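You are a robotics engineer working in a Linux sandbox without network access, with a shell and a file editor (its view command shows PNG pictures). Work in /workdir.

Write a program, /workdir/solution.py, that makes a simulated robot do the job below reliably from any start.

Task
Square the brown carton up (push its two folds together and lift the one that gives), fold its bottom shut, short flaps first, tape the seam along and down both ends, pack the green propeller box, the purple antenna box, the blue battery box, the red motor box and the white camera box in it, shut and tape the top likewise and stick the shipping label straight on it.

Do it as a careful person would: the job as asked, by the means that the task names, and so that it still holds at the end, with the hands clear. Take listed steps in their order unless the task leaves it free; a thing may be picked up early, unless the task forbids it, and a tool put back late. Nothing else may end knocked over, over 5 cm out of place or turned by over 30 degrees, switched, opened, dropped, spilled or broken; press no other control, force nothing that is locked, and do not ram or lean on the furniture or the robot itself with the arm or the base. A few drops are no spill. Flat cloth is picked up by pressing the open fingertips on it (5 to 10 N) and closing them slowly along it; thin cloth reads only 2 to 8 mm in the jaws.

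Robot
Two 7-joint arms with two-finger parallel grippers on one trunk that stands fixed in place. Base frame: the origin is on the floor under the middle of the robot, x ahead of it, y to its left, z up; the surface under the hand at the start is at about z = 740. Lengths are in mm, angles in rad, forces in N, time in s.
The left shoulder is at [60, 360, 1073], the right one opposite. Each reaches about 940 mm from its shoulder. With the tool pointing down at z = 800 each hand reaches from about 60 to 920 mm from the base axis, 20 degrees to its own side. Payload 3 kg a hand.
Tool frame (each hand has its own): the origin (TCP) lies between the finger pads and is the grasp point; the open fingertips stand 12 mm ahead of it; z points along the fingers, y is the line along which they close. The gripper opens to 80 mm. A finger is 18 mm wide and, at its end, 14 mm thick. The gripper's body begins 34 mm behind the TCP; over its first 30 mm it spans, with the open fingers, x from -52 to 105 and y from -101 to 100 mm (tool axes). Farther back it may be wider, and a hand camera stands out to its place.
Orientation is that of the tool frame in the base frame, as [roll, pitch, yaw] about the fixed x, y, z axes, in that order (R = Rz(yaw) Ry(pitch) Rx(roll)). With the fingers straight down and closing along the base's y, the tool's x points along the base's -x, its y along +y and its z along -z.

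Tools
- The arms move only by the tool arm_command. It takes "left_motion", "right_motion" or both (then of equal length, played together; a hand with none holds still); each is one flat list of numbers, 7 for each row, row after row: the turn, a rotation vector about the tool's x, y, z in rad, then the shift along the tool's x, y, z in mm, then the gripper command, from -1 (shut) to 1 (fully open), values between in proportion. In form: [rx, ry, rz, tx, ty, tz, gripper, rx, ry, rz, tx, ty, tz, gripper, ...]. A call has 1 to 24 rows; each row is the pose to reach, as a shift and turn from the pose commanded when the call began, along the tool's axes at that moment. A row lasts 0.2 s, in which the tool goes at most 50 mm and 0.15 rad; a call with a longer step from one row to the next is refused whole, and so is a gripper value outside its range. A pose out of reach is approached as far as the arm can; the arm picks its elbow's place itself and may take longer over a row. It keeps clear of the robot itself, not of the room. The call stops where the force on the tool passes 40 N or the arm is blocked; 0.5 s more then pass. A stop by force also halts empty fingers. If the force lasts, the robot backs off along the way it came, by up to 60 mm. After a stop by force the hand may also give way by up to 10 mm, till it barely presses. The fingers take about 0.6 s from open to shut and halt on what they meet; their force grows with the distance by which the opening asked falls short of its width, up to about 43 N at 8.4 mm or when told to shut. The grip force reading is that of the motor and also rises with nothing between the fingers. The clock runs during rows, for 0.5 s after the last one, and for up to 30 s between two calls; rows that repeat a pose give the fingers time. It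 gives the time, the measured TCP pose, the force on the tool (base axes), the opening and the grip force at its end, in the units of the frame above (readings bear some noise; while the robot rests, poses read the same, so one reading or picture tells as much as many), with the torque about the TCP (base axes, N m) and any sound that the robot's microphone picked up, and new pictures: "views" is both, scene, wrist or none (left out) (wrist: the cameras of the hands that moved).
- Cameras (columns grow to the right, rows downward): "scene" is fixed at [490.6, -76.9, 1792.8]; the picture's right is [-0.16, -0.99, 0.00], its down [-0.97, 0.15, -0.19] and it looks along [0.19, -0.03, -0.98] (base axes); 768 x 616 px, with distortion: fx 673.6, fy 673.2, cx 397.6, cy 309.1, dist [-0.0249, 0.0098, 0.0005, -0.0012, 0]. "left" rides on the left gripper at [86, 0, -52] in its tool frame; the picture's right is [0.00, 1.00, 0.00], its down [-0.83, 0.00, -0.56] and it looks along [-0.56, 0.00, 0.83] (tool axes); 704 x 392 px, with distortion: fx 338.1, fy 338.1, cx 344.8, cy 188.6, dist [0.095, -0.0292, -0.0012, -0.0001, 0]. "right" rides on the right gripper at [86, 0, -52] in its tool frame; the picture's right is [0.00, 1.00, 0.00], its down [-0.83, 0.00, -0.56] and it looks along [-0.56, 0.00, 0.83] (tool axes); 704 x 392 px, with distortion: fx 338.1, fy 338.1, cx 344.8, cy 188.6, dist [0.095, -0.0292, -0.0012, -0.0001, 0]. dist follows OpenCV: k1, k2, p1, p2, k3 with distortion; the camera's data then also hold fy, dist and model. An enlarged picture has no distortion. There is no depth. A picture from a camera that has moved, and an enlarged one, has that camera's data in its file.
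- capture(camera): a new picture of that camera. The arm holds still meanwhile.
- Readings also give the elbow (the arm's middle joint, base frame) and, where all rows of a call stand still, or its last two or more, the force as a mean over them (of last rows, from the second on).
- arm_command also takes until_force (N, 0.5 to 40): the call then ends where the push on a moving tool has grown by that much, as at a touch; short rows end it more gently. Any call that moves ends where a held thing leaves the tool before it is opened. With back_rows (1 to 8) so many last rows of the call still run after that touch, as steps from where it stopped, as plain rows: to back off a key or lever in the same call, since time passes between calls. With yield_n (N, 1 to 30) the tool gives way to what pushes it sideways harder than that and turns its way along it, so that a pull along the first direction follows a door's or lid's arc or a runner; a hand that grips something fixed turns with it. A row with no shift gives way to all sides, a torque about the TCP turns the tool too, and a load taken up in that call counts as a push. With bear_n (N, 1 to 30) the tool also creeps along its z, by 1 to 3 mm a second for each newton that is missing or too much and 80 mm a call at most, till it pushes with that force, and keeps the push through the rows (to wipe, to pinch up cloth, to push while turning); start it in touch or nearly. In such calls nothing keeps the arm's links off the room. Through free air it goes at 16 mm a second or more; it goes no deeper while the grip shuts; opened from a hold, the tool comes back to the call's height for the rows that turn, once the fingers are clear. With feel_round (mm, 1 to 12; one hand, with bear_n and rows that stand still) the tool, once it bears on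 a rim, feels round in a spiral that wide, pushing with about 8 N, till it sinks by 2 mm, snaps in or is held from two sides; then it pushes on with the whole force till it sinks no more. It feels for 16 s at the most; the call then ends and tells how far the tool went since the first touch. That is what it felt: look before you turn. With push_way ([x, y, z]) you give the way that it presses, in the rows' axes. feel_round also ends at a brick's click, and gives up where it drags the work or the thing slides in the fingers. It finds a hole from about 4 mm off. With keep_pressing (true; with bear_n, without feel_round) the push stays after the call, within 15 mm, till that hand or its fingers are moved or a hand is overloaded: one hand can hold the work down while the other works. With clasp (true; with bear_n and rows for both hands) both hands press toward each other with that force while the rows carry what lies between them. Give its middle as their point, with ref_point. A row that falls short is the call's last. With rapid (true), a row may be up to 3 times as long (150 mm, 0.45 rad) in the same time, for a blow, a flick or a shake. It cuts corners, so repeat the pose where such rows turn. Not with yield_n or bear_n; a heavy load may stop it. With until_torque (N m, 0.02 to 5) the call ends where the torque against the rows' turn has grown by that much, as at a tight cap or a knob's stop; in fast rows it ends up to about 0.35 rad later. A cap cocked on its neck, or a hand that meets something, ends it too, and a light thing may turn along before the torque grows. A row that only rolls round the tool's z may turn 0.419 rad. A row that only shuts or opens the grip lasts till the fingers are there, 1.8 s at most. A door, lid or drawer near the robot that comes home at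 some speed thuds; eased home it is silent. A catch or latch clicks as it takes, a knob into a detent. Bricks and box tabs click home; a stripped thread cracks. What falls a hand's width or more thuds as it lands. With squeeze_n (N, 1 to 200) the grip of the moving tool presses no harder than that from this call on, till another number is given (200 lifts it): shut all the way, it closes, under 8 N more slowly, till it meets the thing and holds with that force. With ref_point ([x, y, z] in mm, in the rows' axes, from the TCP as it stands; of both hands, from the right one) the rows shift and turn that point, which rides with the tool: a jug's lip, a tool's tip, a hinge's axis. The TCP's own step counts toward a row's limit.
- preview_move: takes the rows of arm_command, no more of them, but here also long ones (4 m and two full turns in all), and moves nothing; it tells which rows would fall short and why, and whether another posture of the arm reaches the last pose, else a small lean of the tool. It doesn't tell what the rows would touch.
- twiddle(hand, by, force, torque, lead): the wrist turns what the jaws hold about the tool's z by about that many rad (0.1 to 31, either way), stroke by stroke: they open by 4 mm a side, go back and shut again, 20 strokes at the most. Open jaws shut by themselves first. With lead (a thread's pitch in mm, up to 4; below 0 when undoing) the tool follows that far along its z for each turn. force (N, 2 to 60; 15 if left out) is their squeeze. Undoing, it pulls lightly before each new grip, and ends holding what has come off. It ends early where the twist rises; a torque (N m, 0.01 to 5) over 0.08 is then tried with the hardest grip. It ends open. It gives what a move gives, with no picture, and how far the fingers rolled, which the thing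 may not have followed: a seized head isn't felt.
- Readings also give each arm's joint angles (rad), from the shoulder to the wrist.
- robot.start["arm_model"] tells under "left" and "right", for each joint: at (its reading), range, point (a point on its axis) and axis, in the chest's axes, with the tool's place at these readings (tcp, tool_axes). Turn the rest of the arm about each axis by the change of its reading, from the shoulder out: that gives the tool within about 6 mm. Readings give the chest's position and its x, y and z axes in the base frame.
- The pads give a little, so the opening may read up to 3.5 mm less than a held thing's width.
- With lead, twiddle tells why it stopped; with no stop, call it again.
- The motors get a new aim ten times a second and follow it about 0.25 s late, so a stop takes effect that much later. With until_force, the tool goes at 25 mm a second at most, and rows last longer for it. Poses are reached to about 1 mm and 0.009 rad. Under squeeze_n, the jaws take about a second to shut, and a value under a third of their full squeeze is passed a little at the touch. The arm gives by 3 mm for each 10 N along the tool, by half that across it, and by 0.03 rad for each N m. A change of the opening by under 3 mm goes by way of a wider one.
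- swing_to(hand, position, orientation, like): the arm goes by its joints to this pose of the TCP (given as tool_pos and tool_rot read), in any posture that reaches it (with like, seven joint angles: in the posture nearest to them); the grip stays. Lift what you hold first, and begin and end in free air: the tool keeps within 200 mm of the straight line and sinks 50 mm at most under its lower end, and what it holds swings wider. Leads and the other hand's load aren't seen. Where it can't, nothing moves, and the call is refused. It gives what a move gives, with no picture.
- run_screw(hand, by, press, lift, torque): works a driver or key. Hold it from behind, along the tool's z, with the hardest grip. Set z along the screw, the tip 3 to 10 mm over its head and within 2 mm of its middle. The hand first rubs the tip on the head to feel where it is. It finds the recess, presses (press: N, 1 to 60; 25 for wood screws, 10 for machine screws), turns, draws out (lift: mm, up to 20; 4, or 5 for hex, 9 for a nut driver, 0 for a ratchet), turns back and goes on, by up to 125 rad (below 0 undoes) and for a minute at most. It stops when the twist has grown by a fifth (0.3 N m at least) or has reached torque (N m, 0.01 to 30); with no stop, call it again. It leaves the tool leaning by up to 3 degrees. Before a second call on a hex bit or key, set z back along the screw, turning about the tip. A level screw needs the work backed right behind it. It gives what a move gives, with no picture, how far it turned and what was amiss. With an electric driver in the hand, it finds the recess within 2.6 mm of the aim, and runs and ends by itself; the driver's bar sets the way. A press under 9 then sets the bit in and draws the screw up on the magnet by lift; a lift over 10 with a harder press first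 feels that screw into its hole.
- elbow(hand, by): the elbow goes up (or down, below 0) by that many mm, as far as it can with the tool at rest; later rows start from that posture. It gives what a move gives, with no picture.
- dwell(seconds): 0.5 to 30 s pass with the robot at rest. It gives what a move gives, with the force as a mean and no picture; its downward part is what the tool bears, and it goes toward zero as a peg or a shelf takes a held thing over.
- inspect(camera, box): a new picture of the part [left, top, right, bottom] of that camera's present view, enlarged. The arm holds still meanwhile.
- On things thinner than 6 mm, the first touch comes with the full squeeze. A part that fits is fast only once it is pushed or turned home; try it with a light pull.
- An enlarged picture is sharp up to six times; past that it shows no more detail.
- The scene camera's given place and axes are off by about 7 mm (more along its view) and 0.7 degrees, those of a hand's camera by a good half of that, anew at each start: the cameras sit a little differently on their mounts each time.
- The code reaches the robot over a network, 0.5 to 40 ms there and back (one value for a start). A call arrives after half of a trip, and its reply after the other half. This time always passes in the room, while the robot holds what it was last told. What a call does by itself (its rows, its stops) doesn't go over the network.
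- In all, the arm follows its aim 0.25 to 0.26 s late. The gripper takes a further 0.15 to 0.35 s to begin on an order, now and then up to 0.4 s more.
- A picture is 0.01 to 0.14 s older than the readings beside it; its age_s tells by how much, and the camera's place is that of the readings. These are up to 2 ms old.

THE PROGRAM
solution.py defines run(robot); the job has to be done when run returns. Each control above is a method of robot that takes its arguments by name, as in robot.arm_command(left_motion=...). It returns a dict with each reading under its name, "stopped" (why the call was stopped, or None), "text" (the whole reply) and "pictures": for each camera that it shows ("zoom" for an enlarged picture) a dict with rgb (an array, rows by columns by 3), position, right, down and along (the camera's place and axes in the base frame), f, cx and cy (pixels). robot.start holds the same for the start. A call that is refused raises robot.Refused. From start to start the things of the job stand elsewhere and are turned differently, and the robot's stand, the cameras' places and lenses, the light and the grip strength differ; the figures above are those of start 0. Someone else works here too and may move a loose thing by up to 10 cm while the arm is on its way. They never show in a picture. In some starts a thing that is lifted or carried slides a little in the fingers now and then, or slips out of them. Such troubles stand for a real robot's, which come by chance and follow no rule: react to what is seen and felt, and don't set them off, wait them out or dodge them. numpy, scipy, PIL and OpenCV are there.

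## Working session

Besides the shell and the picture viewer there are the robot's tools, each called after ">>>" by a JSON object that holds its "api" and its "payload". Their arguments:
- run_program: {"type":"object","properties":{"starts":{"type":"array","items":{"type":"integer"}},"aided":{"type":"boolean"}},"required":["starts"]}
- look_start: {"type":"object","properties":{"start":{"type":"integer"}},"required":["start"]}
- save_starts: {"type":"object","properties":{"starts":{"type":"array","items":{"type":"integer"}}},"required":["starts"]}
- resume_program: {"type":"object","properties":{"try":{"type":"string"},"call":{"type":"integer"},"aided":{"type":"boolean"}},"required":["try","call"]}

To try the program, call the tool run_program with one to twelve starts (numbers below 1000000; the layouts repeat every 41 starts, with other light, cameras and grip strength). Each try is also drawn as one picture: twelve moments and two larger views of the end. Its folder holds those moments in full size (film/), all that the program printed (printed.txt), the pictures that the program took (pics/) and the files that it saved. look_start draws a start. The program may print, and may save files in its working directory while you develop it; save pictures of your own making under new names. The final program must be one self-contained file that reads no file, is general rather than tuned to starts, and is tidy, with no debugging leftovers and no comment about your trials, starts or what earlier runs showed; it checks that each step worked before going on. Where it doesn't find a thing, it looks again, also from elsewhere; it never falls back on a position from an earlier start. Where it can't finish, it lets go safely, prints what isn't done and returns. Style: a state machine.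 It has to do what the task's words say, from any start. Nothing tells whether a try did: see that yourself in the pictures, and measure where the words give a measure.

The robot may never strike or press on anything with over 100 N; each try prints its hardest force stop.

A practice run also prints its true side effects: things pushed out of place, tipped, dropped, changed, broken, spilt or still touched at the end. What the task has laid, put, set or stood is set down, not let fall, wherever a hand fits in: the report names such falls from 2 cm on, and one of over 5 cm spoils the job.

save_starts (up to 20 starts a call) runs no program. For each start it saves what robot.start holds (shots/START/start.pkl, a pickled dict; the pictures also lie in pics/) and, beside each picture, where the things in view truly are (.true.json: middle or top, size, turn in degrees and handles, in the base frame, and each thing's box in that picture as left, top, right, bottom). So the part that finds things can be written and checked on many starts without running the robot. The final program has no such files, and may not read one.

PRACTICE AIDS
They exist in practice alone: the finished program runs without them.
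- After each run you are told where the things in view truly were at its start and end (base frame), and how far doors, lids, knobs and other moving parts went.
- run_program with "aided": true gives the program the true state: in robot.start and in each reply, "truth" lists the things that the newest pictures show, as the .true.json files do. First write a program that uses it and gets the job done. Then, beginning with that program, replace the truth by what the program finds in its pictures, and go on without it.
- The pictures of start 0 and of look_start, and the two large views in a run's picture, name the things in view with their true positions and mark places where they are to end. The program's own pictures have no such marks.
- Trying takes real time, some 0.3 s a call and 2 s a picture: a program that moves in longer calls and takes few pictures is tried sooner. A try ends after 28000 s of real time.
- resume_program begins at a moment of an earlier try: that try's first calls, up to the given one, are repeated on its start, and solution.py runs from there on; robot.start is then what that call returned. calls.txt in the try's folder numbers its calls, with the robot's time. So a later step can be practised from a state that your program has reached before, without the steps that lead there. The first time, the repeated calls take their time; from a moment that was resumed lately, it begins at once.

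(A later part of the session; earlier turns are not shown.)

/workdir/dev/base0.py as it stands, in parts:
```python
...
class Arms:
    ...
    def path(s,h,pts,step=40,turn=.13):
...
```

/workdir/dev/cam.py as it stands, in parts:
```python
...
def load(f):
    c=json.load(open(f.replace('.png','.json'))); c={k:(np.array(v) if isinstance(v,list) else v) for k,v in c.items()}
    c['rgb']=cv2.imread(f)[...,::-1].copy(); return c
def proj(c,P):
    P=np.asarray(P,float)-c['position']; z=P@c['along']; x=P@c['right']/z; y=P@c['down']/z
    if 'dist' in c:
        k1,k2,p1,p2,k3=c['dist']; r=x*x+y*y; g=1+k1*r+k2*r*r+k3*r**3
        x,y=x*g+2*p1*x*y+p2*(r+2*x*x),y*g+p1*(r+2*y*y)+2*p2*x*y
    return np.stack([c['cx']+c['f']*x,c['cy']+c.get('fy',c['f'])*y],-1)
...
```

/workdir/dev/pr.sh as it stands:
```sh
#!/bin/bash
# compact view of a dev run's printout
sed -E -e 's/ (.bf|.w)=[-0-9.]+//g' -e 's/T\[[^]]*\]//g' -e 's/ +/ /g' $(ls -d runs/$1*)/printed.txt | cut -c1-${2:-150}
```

View /workdir/dev/v.png

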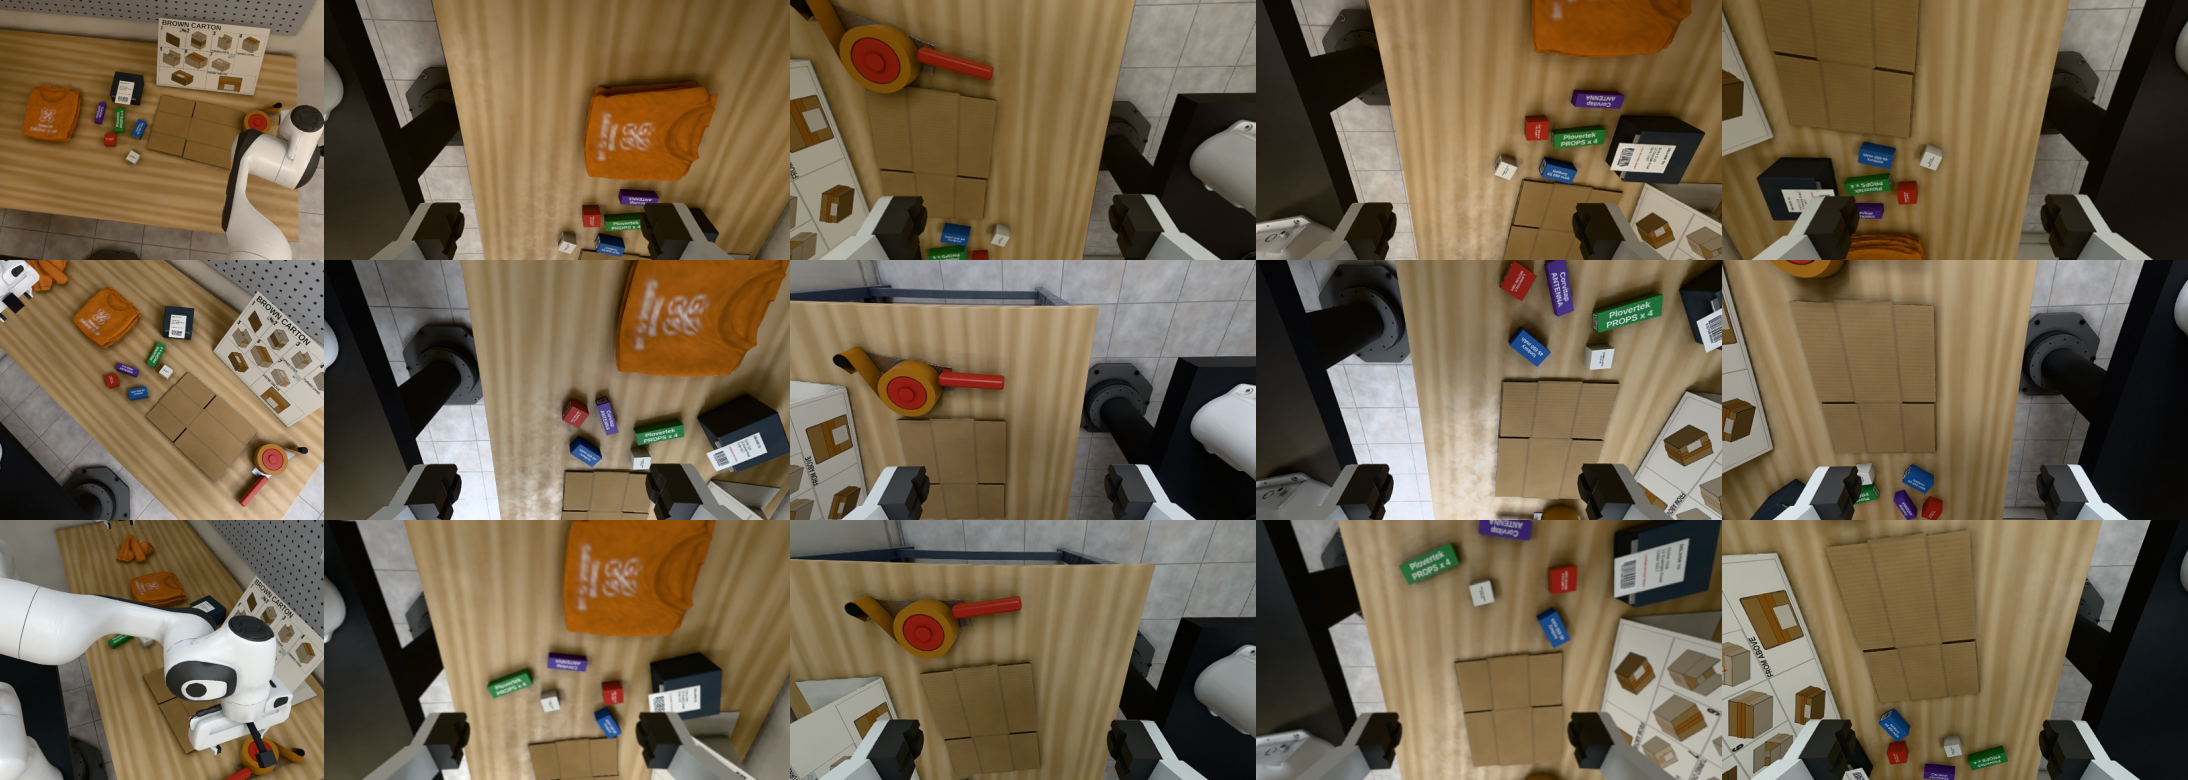

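```bash
cd /workdir; python3 - <<'EOF'
import pickle,cv2,numpy as np,sys
sys.path.insert(0,'dev')
from cam import proj
ims=[]
for s,k in ((1,'left'),(5,'right'),(10,'left2')):
    d=pickle.load(open(f'runs/045_start{s}/survey.pkl','rb'))
    c=d[k][0]; im=c['rgb'][...,::-1]
    g=(255*(im/255.)**.6).astype(np.uint8)
    big=cv2.resize(g,None,fx=4,fy=4,interpolation=cv2.INTER_CUBIC)
    n=dict(c,position=np.array([86,0,-52.]),right=np.array([0,1.,0]),down=np.array([-.827,0,-.562]),along=np.array([-.562,0,.827]))
    for sy in(-1,1):
        for x in(-9,9):
            for y in (40,54):
                for z in (12,-12):
                    u,v=(proj(n,[x,sy*y,z])+.5)*4
                    cv2.circle(big,(int(u),int(v)),3,(0,0,255) if x>0 else (255,0,0),-1)
    ims.append(np.hstack([big[280*4:392*4,60*4:250*4],big[280*4:392*4,440*4:630*4]]))
    print({k:v for k,v in c.items() if k!='rgb'})
cv2.imwrite('dev/v.png',np.vstack(ims))
EOF
```

```text
{'position': array([ 541.8,  478.3, 1194.4]), 'right': array([1.    , 0.0013, 0.001 ]), 'down': array([ 7.000e-04, -8.950e-01,  4.461e-01]), 'along': array([ 0.0014, -0.4461, -0.895 ]), 'f': 338.1, 'cx': 344.8, 'cy': 188.6, 'fy': 338.1, 'dist': array([ 0.095 , -0.0292, -0.0012, -0.0001,  0.    ]), 'model': 'radial', 'age_s': 0.022}
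{'position': array([ 540.6, -669.8, 1195.1]), 'right': array([-1.    , -0.0057, -0.0014]), 'down': array([-0.0058,  0.8968,  0.4422]), 'along': array([-0.0013,  0.4422, -0.8969]), 'f': 338.1, 'cx': 344.8, 'cy': 188.6, 'fy': 338.1, 'dist': array([ 0.095 , -0.0292, -0.0012, -0.0001,  0.    ]), 'model': 'radial', 'age_s': 0.077}
{'position': array([ 540.8,  208.2, 1193.1]), 'right': array([ 1.    ,  0.0055, -0.0049]), 'down': array([ 0.0071, -0.8968,  0.4424]), 'along': array([-0.0019, -0.4425, -0.8968]), 'f': 338.1, 'cx': 344.8, 'cy': 188.6, 'fy': 338.1, 'dist': array([ 0.095 , -0.0292, -0.0012, -0.0001,  0.    ]), 'model': 'radial', 'age_s': 0.023}
```

View /workdir/dev/v.png

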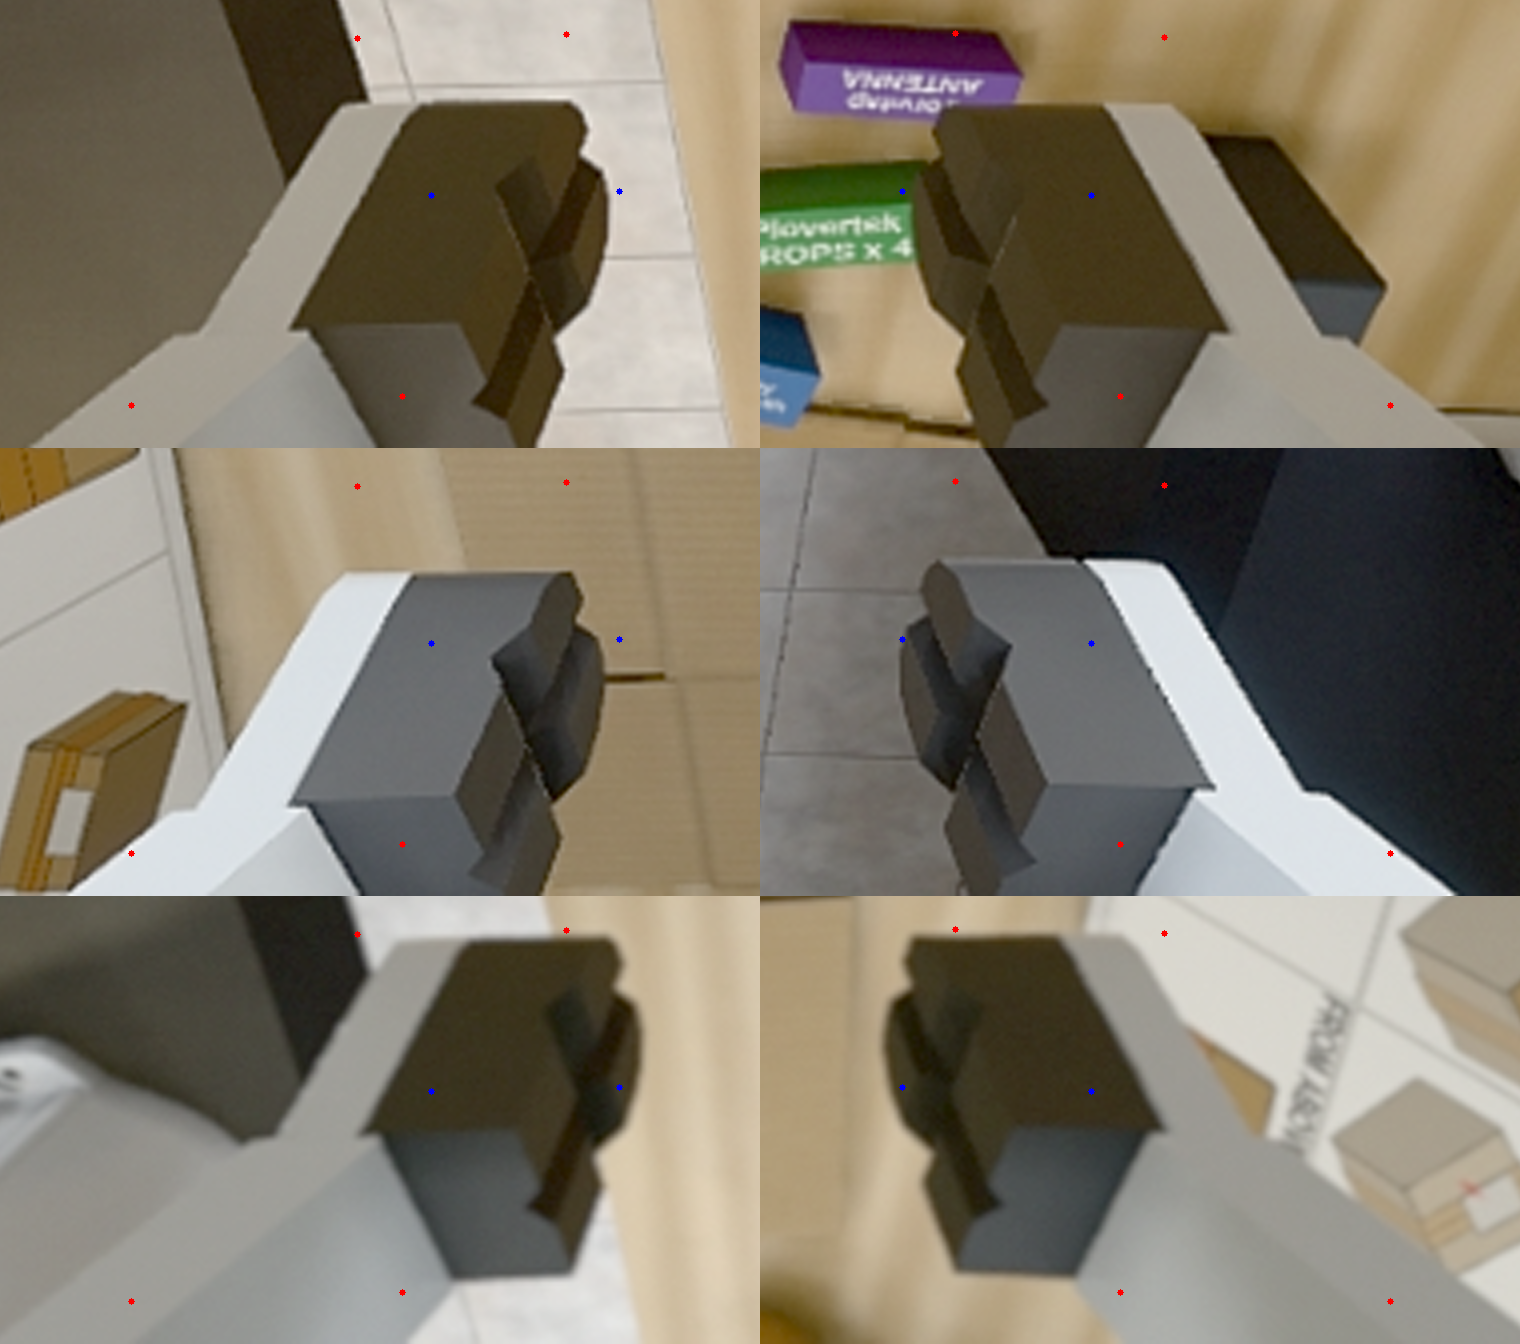

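```bash
cd /workdir; python3 - <<'EOF'
import json,pickle,numpy as np
d=pickle.load(open('runs/045_start2/survey.pkl','rb'))
seen={}
for s in range(12):
    d=pickle.load(open(f'runs/045_start{s}/survey.pkl','rb'))
    g={}
    for k,(c,t) in d.items():
        for x in t or []:
            seen.setdefault(x['name'],x); g[x['name']]=x
    print(s,[(k[:8],v['centre'],v.get('yaw')) for k,v in g.items() if 'leaflet' in k or 'gun' in k])
for k,v in seen.items():
    if 'carton' in k or 'gun' in k: print(k,{a:b for a,b in v.items() if a in('size','foot_top_z','tilt','handles')})
L=[json.loads(l) for l in open('runs/044_start21/truth.jsonl')]
for x in L[0][1]:
    if 'carton' in x['name']: print({a:b for a,b in x.items() if a in('name','centre','size','foot_top_z')})
EOF
dev/pr.sh 016 130 | tail -8; dev/pr.sh 017 130 | tail -6; dev/pr.sh 021 130 | head -12; sed -n '/^def run/,$p' runs/008_start21/solution.py | head -20
```

```text
0 [('red tape', [689.0, -536.0, 769.0], 8.0)]
1 [('red tape', [736.0, -587.0, 769.0], -15.0)]
2 [('red tape', [677.0, -548.0, 769.0], 6.0)]
3 [('red tape', [581.0, -494.0, 769.0], -2.0)]
4 [('red tape', [608.0, -436.0, 769.0], 11.0)]
5 [('red tape', [722.0, -464.0, 769.0], -4.0)]
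6 [('red tape', [671.0, -642.0, 769.0], 11.0)]
7 []
8 []
9 [('red tape', [678.0, -589.0, 769.0], 2.0)]
10 [('red tape', [682.0, -514.0, 769.0], 8.0)]
11 [('red tape', [689.0, -600.0, 769.0], -1.0)]
brown carton {'size': [210.0, 101.0, 4.0], 'tilt': 0, 'foot_top_z': [740.0, 743.0]}
brown carton inside {'size': [198.0, 138.0]}
red tape gun {'size': [307.0, 125.0, 58.0], 'tilt': 0, 'foot_top_z': [740.0, 798.0], 'handles': [[599.0, -566.0, 769.0]]}
brown carton back wall {}
brown carton right wall {}
brown carton back top flap {'handles': [[652.0, -353.0, 751.0]]}
brown carton right top flap {'handles': [[631.0, -375.0, 744.0]]}
brown carton back bottom flap {'handles': [[444.0, -235.0, 751.0]]}
brown carton right bottom flap {'handles': [[464.0, -215.0, 744.0]]}
brown carton front top flap {'handles': [[744.0, -234.0, 742.0]]}
brown carton left bottom flap {'handles': [[563.0, -87.0, 749.0]]}
brown carton left wall {}
brown carton front bottom flap {'handles': [[577.0, -63.0, 742.0]]}
brown carton left top flap {'handles': [[640.0, -191.0, 748.0]]}
{'name': 'brown carton', 'centre': [581.0, -126.0, 792.0], 'size': [210.0, 101.0, 4.0], 'foot_top_z': [742.0, 843.0]}
{'name': 'brown carton right top flap', 'centre': [662.0, -194.0, 839.0]}
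{'name': 'brown carton right wall', 'centre': [700.0, -188.0, 792.0]}
{'name': 'carton leaflet', 'centre': [913.0, -243.0, 873.0], 'size': [420.0, 193.0, 265.0], 'foot_top_z': [740.0, 1005.0]}
{'name': 'brown carton front top flap', 'centre': [586.0, -164.0, 843.0]}
{'name': 'brown carton back top flap', 'centre': [602.0, -240.0, 843.0]}
{'name': 'brown carton back wall', 'centre': [607.0, -277.0, 792.0]}
{'name': 'brown carton back bottom flap', 'centre': [602.0, -240.0, 742.0]}
{'name': 'brown carton left top flap', 'centre': [526.0, -209.0, 839.0]}
{'name': 'brown carton left wall', 'centre': [488.0, -216.0, 792.0]}
(110, 1) t=25.3 L [ 460.1 -116.4 885.2] F[ 0.4 1.5 -0.6] o50.1 R [ 463.4 -356.7 894.2] F[-0.2 -1.3 -0.8] o50.1 
SNAP [c [459.0, -213.0, 813.0] y-86 t42] ltf=0 ftf=0.1 btf=0
(100, 0.3) t=28.1 L [457.6 -68.1 783.3] F[-0.3 0.9 -1.1] o50.1 R [ 462.7 -307.4 904.4] F[-0.2 -1.8 -0.3] o50.1 
SNAP [c [459.0, -189.0, 765.0] y-86 t12] ltf=0 rtf=-0 ftf=0.1
(85, 0.1) t=30.0 L [460.2 -70. 767.5] F[-3.7 -7.2 33.8] o50.1 R [ 461.9 -322.3 902.1] F[-0.2 0.3 0.5] o50.1 
SNAP [c [458.0, -192.0, 755.0] y-87 t7] ltf=0 rtf=-0 ftf=0.1
STOP stopped in row 3 (left hand): the force on the tool passed its limit at 42 
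SNAP [c [458.0, -190.0, 742.0] y-87 t0] ltf=0 rtf=-0 btf=0
SNAP [c [460.0, -212.0, 812.0] y-87 t42] ltf=0 ftf=0.1 btf=0
105 [ 0.3 0.3 -1.5] [-0.1 -0.1 0.5]
SNAP [c [460.0, -188.0, 766.0] y-87 t12] ltf=0 rtf=-0 ftf=0.1
SNAP [c [460.0, -188.0, 764.0] y-87 t12] ltf=0 ftf=0.1 btf=0
SNAP [c [459.0, -182.0, 742.0] y-87 t0] ltf=0 rtf=-0 btf=0
SNAP [c [459.0, -182.0, 742.0] y-87 t0] ltf=0 rtf=-0 btf=0
 t=116.1 L [462.9 -24.4 888.7] F[-0.3 -0.6 0.1] o50.2 R [ 458.8 -394.2 952.5] F[-0.4 0.1 -0.7] o50.2 
clasp t=125.1 L [456.6 -72.9 859.2] F[-0.3 10.7 0. ] o60.2 R [ 467.3 -319.1 856.6] F[ 0.9 -10.5 3.7] o60.4 
down t=130.2 L [563. -72.2 865.7] F[ 0. 11.2 1.2] o60.0 R [ 558.7 -318.3 864.5] F[ 0.2 -9.9 6. ] o60.1 
SNAP [c [444.0, -193.0, 866.0] y-90 t90] rtf=-0
[ 520.5 -194.5 913. ]
(-40, 45) t=137.6 L [518. -8.3 957.2] F[-0.2 0.1 -0.1] o80.0 R [ 521.3 -382.8 959.9] F[-0.2 -1.3 -0.8] o80.1 
SNAP [c [444.0, -193.0, 866.0] y-90 t90] ltf=0 rtf=-0
 left [518. -8.3 957.2] err [-2.5 -2.34 -2.04] F [-0.2 0.1 -0.1] op 80.0 q [0.37 0.21 0.27 2.18 0.27 0.62 0.43]
 right [ 521.3 -382.8 959.9] err [0.8 0.24 0.66] F [-0.2 -1.3 -0.8] op 80.1 q [-0.99 -0.1 0.87 2.46 0.47 0.84 -0.46]
(-25, 45) t=138.4 L [522. -20.1 960.6] F[ 0.4 0. -0.8] o80.0 R [ 519.7 -367.8 956.8] F[-0.1 -1.1 -0.1] o80.1 
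SNAP [c [444.0, -193.0, 866.0] y-90 t90] rtf=-0 ltf=0 btf=0.5
(29, 0) t=140.8 L [522.4 -75.5 922.2] F[-0.6 -2.1 6.2] o80.0 R [ 518.1 -313. 915.1] F[1.4 3.3 5.4] o80.1 
def run(robot):
    A=Arms(robot)
    c=np.array([638,-160-75,754.])
    RR=rot(Z,90)@DOWN
    A.both([([400,250,1100],DOWN)],[(c+[0,0,60],RR,80)])
    A.go('right',(c+[0,0,20],None)); A.go('right',(c,None),until_force=5,step=4); Fs(A,'touch')
    p=A.cmd['right'][0]
    A.go('right',(p+[-188,-30,0],None),bear_n=12,step=20); Fs(A,'drag'); print(A.last['text'])
    A.go('right',(A.cmd['right'][0]+[0,0,60],None))
    t=snap(robot); c=np.array(t['c']['centre']); c[2]=740
    RL=rot(X,-45)@RR
    lf=c+[0,105,0]; rf=c+[0,-255,0]
    A.both([tip(lf+[0,25,80],RL,-9)+(50,),tip(lf+[0,25,2],RL,-9)],[tip(rf+[0,-12,60],RR,-9)+(50,),tip(rf+[0,-12,1.5],RR,-9)]); Fs(A,'at')
    A.both([tip(lf+[0,8,2],RL,-9)],[tip(rf+[0,-1,1.5],RR,-9)],step=3); Fs(A,'near')
    for d in (1,2,3,4):
        A.go('right',tip(rf+[0,d,1.5],RR,-9)); Fs(A,'push %d'%d)
    snap(robot)
    h=c+[0,-105,0]
    for a in (3,6,10,15,20,30,45,60,75):
        r=147; A.go('right',tip(h+[0,-r*np.cos(np.radians(a)),r*np.sin(np.radians(a))+1.5-a*.1],RR,-9),step=5); Fs(A,'arc %d'%a)
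```

```bash
cd /workdir; for r in 016 017 021 022; do echo $r; grep -o -E "(^[^S].{0,12}|[lrb]w=[0-9.]+)" runs/${r}_start21/printed.txt | tr '\n' ' ' | cut -c1-700; echo; done; grep -o -E "(lbf|rbf|fbf|bbf)=[-0-9.]+" runs/022_start21/printed.txt | tr '\n' ' ' | cut -c1-600; echo; dev/pr.sh 016 130 | head -8
```

```text
016
(15, 0) t=15. lw=16.8 bw=163.2 (60, 1) t=18. lw=60.8 bw=119.2 (90, 1) t=20. lw=90.6 bw=89.4 (120, 1) t=22 lw=122 bw=58 (135, 1) t=23 lw=135 bw=45 (110, 1) t=25 lw=113.1 bw=66.9 (100, 0.3) t= lw=101.8 rw=101.8 bw=78.2 (85, 0.1) t=3 lw=93 rw=93 bw=87 lw=75.3 rw=75.3 bw=104.7 

017
130 [ 1.1  0. lw=133.1 bw=46.9 130 later [ 0 lw=133.3 bw=46.7 110 [ 0.9  1. lw=113.5 bw=66.5 110 [ 0.7  0. lw=113.3 bw=66.7 105 [ 0.3  0. lw=107.1 rw=107.1 bw=72.9 lw=79.9 bw=100.1 lw=78.9 rw=78.9 bw=101.1 lw=78.9 rw=78.9 bw=101.1 

021
 t=116.1 L [4 clasp t=125.1 down t=130.2  rw=88.5 lw=88.5 bw=91.5 [ 520.5 -194. (-40, 45) t=1 lw=88.5 rw=88.5 bw=91.5  left [518.    right [ 521. (-25, 45) t=1 rw=88.5 lw=88.5 bw=91.5 (29, 0) t=140 rw=89.3 lw=89.3 bw=90.7  left [522.4   right [ 518. (29, -10) t=1 rw=89.3 lw=89.3 bw=90.7 (29, -15) t=1 rw=89.3 lw=89.3 bw=90.7 (29, -20) t=1 rw=89.3 lw=89.3 bw=90.7 (29, -25) t=1 rw=89.3 lw=89.3 bw=90.7 (29, -30) t=1 rw=89.3 lw=89.3 bw=90.7 (-60, 120) t= rw=89.5 lw=89.5 bw=90.5 

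022
 t=148.4 L [  (29, 60) t=14 lw=89.9 rw=89.9 bw=90.1 (29, 30) t=15 rw=89.9 lw=89.9 bw=90.1  left [520.3   right [ 519. (24, -30, 10) rw=90 lw=90 bw=90 (18, -32, np. rw=90 lw=90 bw=90 (14, -32, np. rw=90 lw=90 bw=90 (10, -32, np. lw=89.9 rw=89.9 bw=90.1 (7, -32, np.f lw=89.9 rw=89.9 bw=90.1 (-60, 120) t= rw=89.7 lw=89.7 bw=90.3 (0, 60, 25, 4 bw=90.3 lw=89.7 rw=89.7 (0, 60, 15) t bw=90.3 rw=89.7 lw=89.7  left [ 654.   right [ 386. (0, 60, 10) t bw=90.3 lw=89.7 rw=89.7 (10, np.float bw=91.9 rw=88.1 lw=88.1 (20, np.float bw=91.7 rw=88.3 lw=88.3 (35, np.float bw=91.4 rw=88.6 lw=88.6 (50, np.float bw=91.2 rw=88.8 lw=88.8 (70, np.float bw=91.2 rw=88.8 lw=88.8 (85, np.float bw=91.2 rw=88.8 lw=88.8 (9

lbf=68.4 rbf=73.2 fbf=0.4 bbf=0.4 lbf=68.4 rbf=73.2 bbf=0.4 fbf=0.4 rbf=141.1 lbf=138.6 fbf=0.4 bbf=0.4 rbf=150.2 lbf=147.4 fbf=0.4 bbf=0.4 rbf=158.4 lbf=150.1 fbf=0.4 bbf=0.4 rbf=171 lbf=152.7 fbf=0.4 bbf=0.4 rbf=172 lbf=160.5 fbf=0.4 bbf=0.4 lbf=87.3 rbf=94 fbf=0.4 bbf=0.4 bbf=0.4 fbf=0.4 lbf=87.3 rbf=94 fbf=0.4 bbf=0.4 rbf=94 lbf=87.3 bbf=0.4 fbf=0.4 lbf=87.3 rbf=94 bbf=7.9 fbf=7.8 lbf=87.3 rbf=93.9 fbf=16.4 bbf=15.3 lbf=87.3 rbf=93.9 fbf=32.4 bbf=30.1 rbf=93.9 lbf=87.3 fbf=46.7 bbf=44.2 rbf=93.9 lbf=87.7 bbf=62.6 fbf=64.4 rbf=93.9 lbf=88.6 bbf=78.1 fbf=76.9 rbf=93.9 lbf=89.1 bbf=81.8 fbf=8

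(15, 0) t=15.4 L [461.8 -67.1 753.8] F[ 1.2 13.9 0.3] o50.6 R [ 462.5 -441.5 797.5] F[ -1.4 -12.5 2.8] o50.2 
SNAP [c [459.0, -183.0, 742.0] y-88 t0] ltf=0 ftf=0.1 btf=0
(60, 1) t=18.5 L [461.1 -83.2 842. ] F[ 0.6 2.4 -0.2] o50.2 R [ 463.7 -423.8 841.9] F[-0.5 -2.9 -0.6] o49.9 
SNAP [c [459.0, -192.0, 789.0] y-87 t24] ltf=0 ftf=0.1 btf=0
(90, 1) t=20.3 L [ 460.8 -102.6 872.5] F[ 0.8 1.7 -0.2] o50.2 R [ 463.2 -390.5 877.1] F[-0.2 -0.8 -0.4] o49.9 
SNAP [c [459.0, -204.0, 807.0] y-87 t35] ltf=0 ftf=0.1 btf=0
(120, 1) t=22.1 L [ 460.8 -122. 889.4] F[ 0. 1. -0.7] o50.2 R [ 462.6 -338.3 900.1] F[-0.8 -0.6 -0.7] o49.9 
SNAP [c [459.0, -214.0, 818.0] y-87 t44] ltf=0 ftf=0.1 btf=0
```

```bash
mkdir -p /workdir/src; cd /workdir; cat > dev/data.py <<'EOF'
import pickle,json,glob,numpy as np
def surveys():
    for s in range(12):
        d=pickle.load(open(f'/workdir/runs/045_start{s}/survey.pkl','rb')); t={}
        for k,(c,tt) in d.items():
            for x in tt or []: t[x['name']]=x
        t.update(truth(s))
        yield s,{k:v[0] for k,v in d.items()},t
def truth(s):
    t={}
    for f in glob.glob(f'/workdir/shots/{s}/pics/*.true.json'):
        for x in json.load(open(f))['things']: t[x['name']]=x
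    return t
def shots():
    for s in range(41):
        yield s,pickle.load(open(f'/workdir/shots/{s}/start.pkl','rb'))['pictures'],truth(s)
EOF
python3 - <<'EOF'
import sys; sys.path.insert(0,'dev')
from data import *; from cam import *
np.set_printoptions(precision=2,suppress=True,linewidth=200)
S={}
for s,p,t in surveys():
    for k in ('left','right','left2','right2'):
        c=p[k]; L=np.log(c['rgb'].astype(np.float32)+4)
        def samp(P):
            uv=proj(c,P).reshape(-1,2); ok=(uv[:,0]>3)&(uv[:,0]<700)&(uv[:,1]>3)&(uv[:,1]<280)
            if ok.mean()<.9: return None
            uv=uv[ok].round().astype(int); return L[uv[:,1],uv[:,0]]
        g=np.mgrid[420:800:8,-600:400:8].reshape(2,-1).T; uv=proj(c,np.c_[g,np.full(len(g),740)]); ok=(uv[:,0]>3)&(uv[:,0]<700)&(uv[:,1]>3)&(uv[:,1]<280)
        w=L[uv[ok,1].astype(int),uv[ok,0].astype(int)]; ch=lambda v:np.c_[v[:,0]-v[:,1],v[:,2]-v[:,1],v[:,1]]
        w0=np.median(ch(w),0); S.setdefault('wood0',[]).append(w0); S.setdefault('woodsd',[]).append(np.percentile(np.abs(ch(w)-w0),60,axis=0))
        for n,x in t.items():
            if 'size' not in x or len(x['size'])<3 or 'centre' not in x: continue
            a=np.radians(x['yaw']); R=np.array([[np.cos(a),-np.sin(a)],[np.sin(a),np.cos(a)]])
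            g=np.mgrid[-.42:.42:9j,-.42:.42:9j].reshape(2,-1).T*x['size'][:2]
            parts={n:(g,x['foot_top_z'][1])}
            if 'gun' in n: parts={'hub':(g/x['size'][:2]*40+[36,8],795),'handle':(g/x['size'][:2]*[110,14]+[-90,-17.6],783),'roll':(np.c_[np.cos(np.arange(20)),np.sin(np.arange(20))]*46+[36,8],794)}
            if n=='brown carton': parts={n:(g,750)}
            if 'label' in n and 'feeder' not in n: parts['feeder']=(np.array([[sx*46,y] for sx in(-1,1) for y in range(0,70,8)]),815)
            for m,(g,z) in parts.items():
                v=samp(np.c_[g@R.T+x['centre'][:2],np.full(len(g),z)])
                if v is not None: S.setdefault(m,[]).append(np.median(ch(v),0)-w0)
for n,v in S.items():
    v=np.array(v); print('%-22s'%n,len(v),*np.percentile(v,[5,50,95],axis=0))
EOF
```

```text
wood0                  48 [ 0.14 -0.57  4.5 ] [ 0.21 -0.4   4.76] [ 0.3  -0.3   4.92]
woodsd                 48 [0.02 0.05 0.12] [0.04 0.08 0.18] [0.24 0.67 0.28]
purple antenna box     18 [-0.03  0.71 -1.1 ] [ 0.11  1.06 -0.7 ] [ 0.29  1.3  -0.23]
folded orange t-shirt  10 [ 0.31 -1.63 -0.46] [ 0.38 -1.53 -0.33] [ 0.43 -1.4  -0.14]
hub                    10 [ 1.16 -0.34 -1.34] [ 1.29 -0.11 -1.24] [ 1.38  0.03 -1.1 ]
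handle                 10 [ 1.05 -0.23 -1.13] [ 1.14  0.06 -1.06] [ 1.24  0.23 -0.98]
roll                   10 [ 0.2  -1.42 -0.25] [ 0.22 -1.3  -0.19] [ 0.23 -1.14 -0.1 ]
green propeller box    15 [-1.08 -0.39 -0.16] [-0.78 -0.14  0.  ] [-0.55 -0.03  0.11]
blue battery box       14 [-1.11  0.81 -0.55] [-0.87  0.87 -0.38] [-0.69  0.97 -0.25]
red motor box          16 [ 0.81 -0.19 -1.32] [ 1.09  0.11 -1.08] [ 1.3   0.23 -0.77]
white camera box       17 [-0.21  0.27  0.42] [-0.19  0.32  0.5 ] [-0.17  0.42  0.63]
shipping label         12 [-0.2   0.28  0.41] [-0.19  0.33  0.5 ] [-0.17  0.37  0.62]
brown carton           9 [ 0.01 -0.16 -0.23] [ 0.02 -0.04 -0.07] [ 0.04 -0.03 -0.04]
feeder                 8 [-0.63  0.39 -1.28] [-0.37  0.48 -1.12] [-0.26  0.55 -0.98]
label feeder           4 [-0.55  0.33 -1.22] [-0.35  0.43 -1.13] [-0.18  0.51 -0.95]
```

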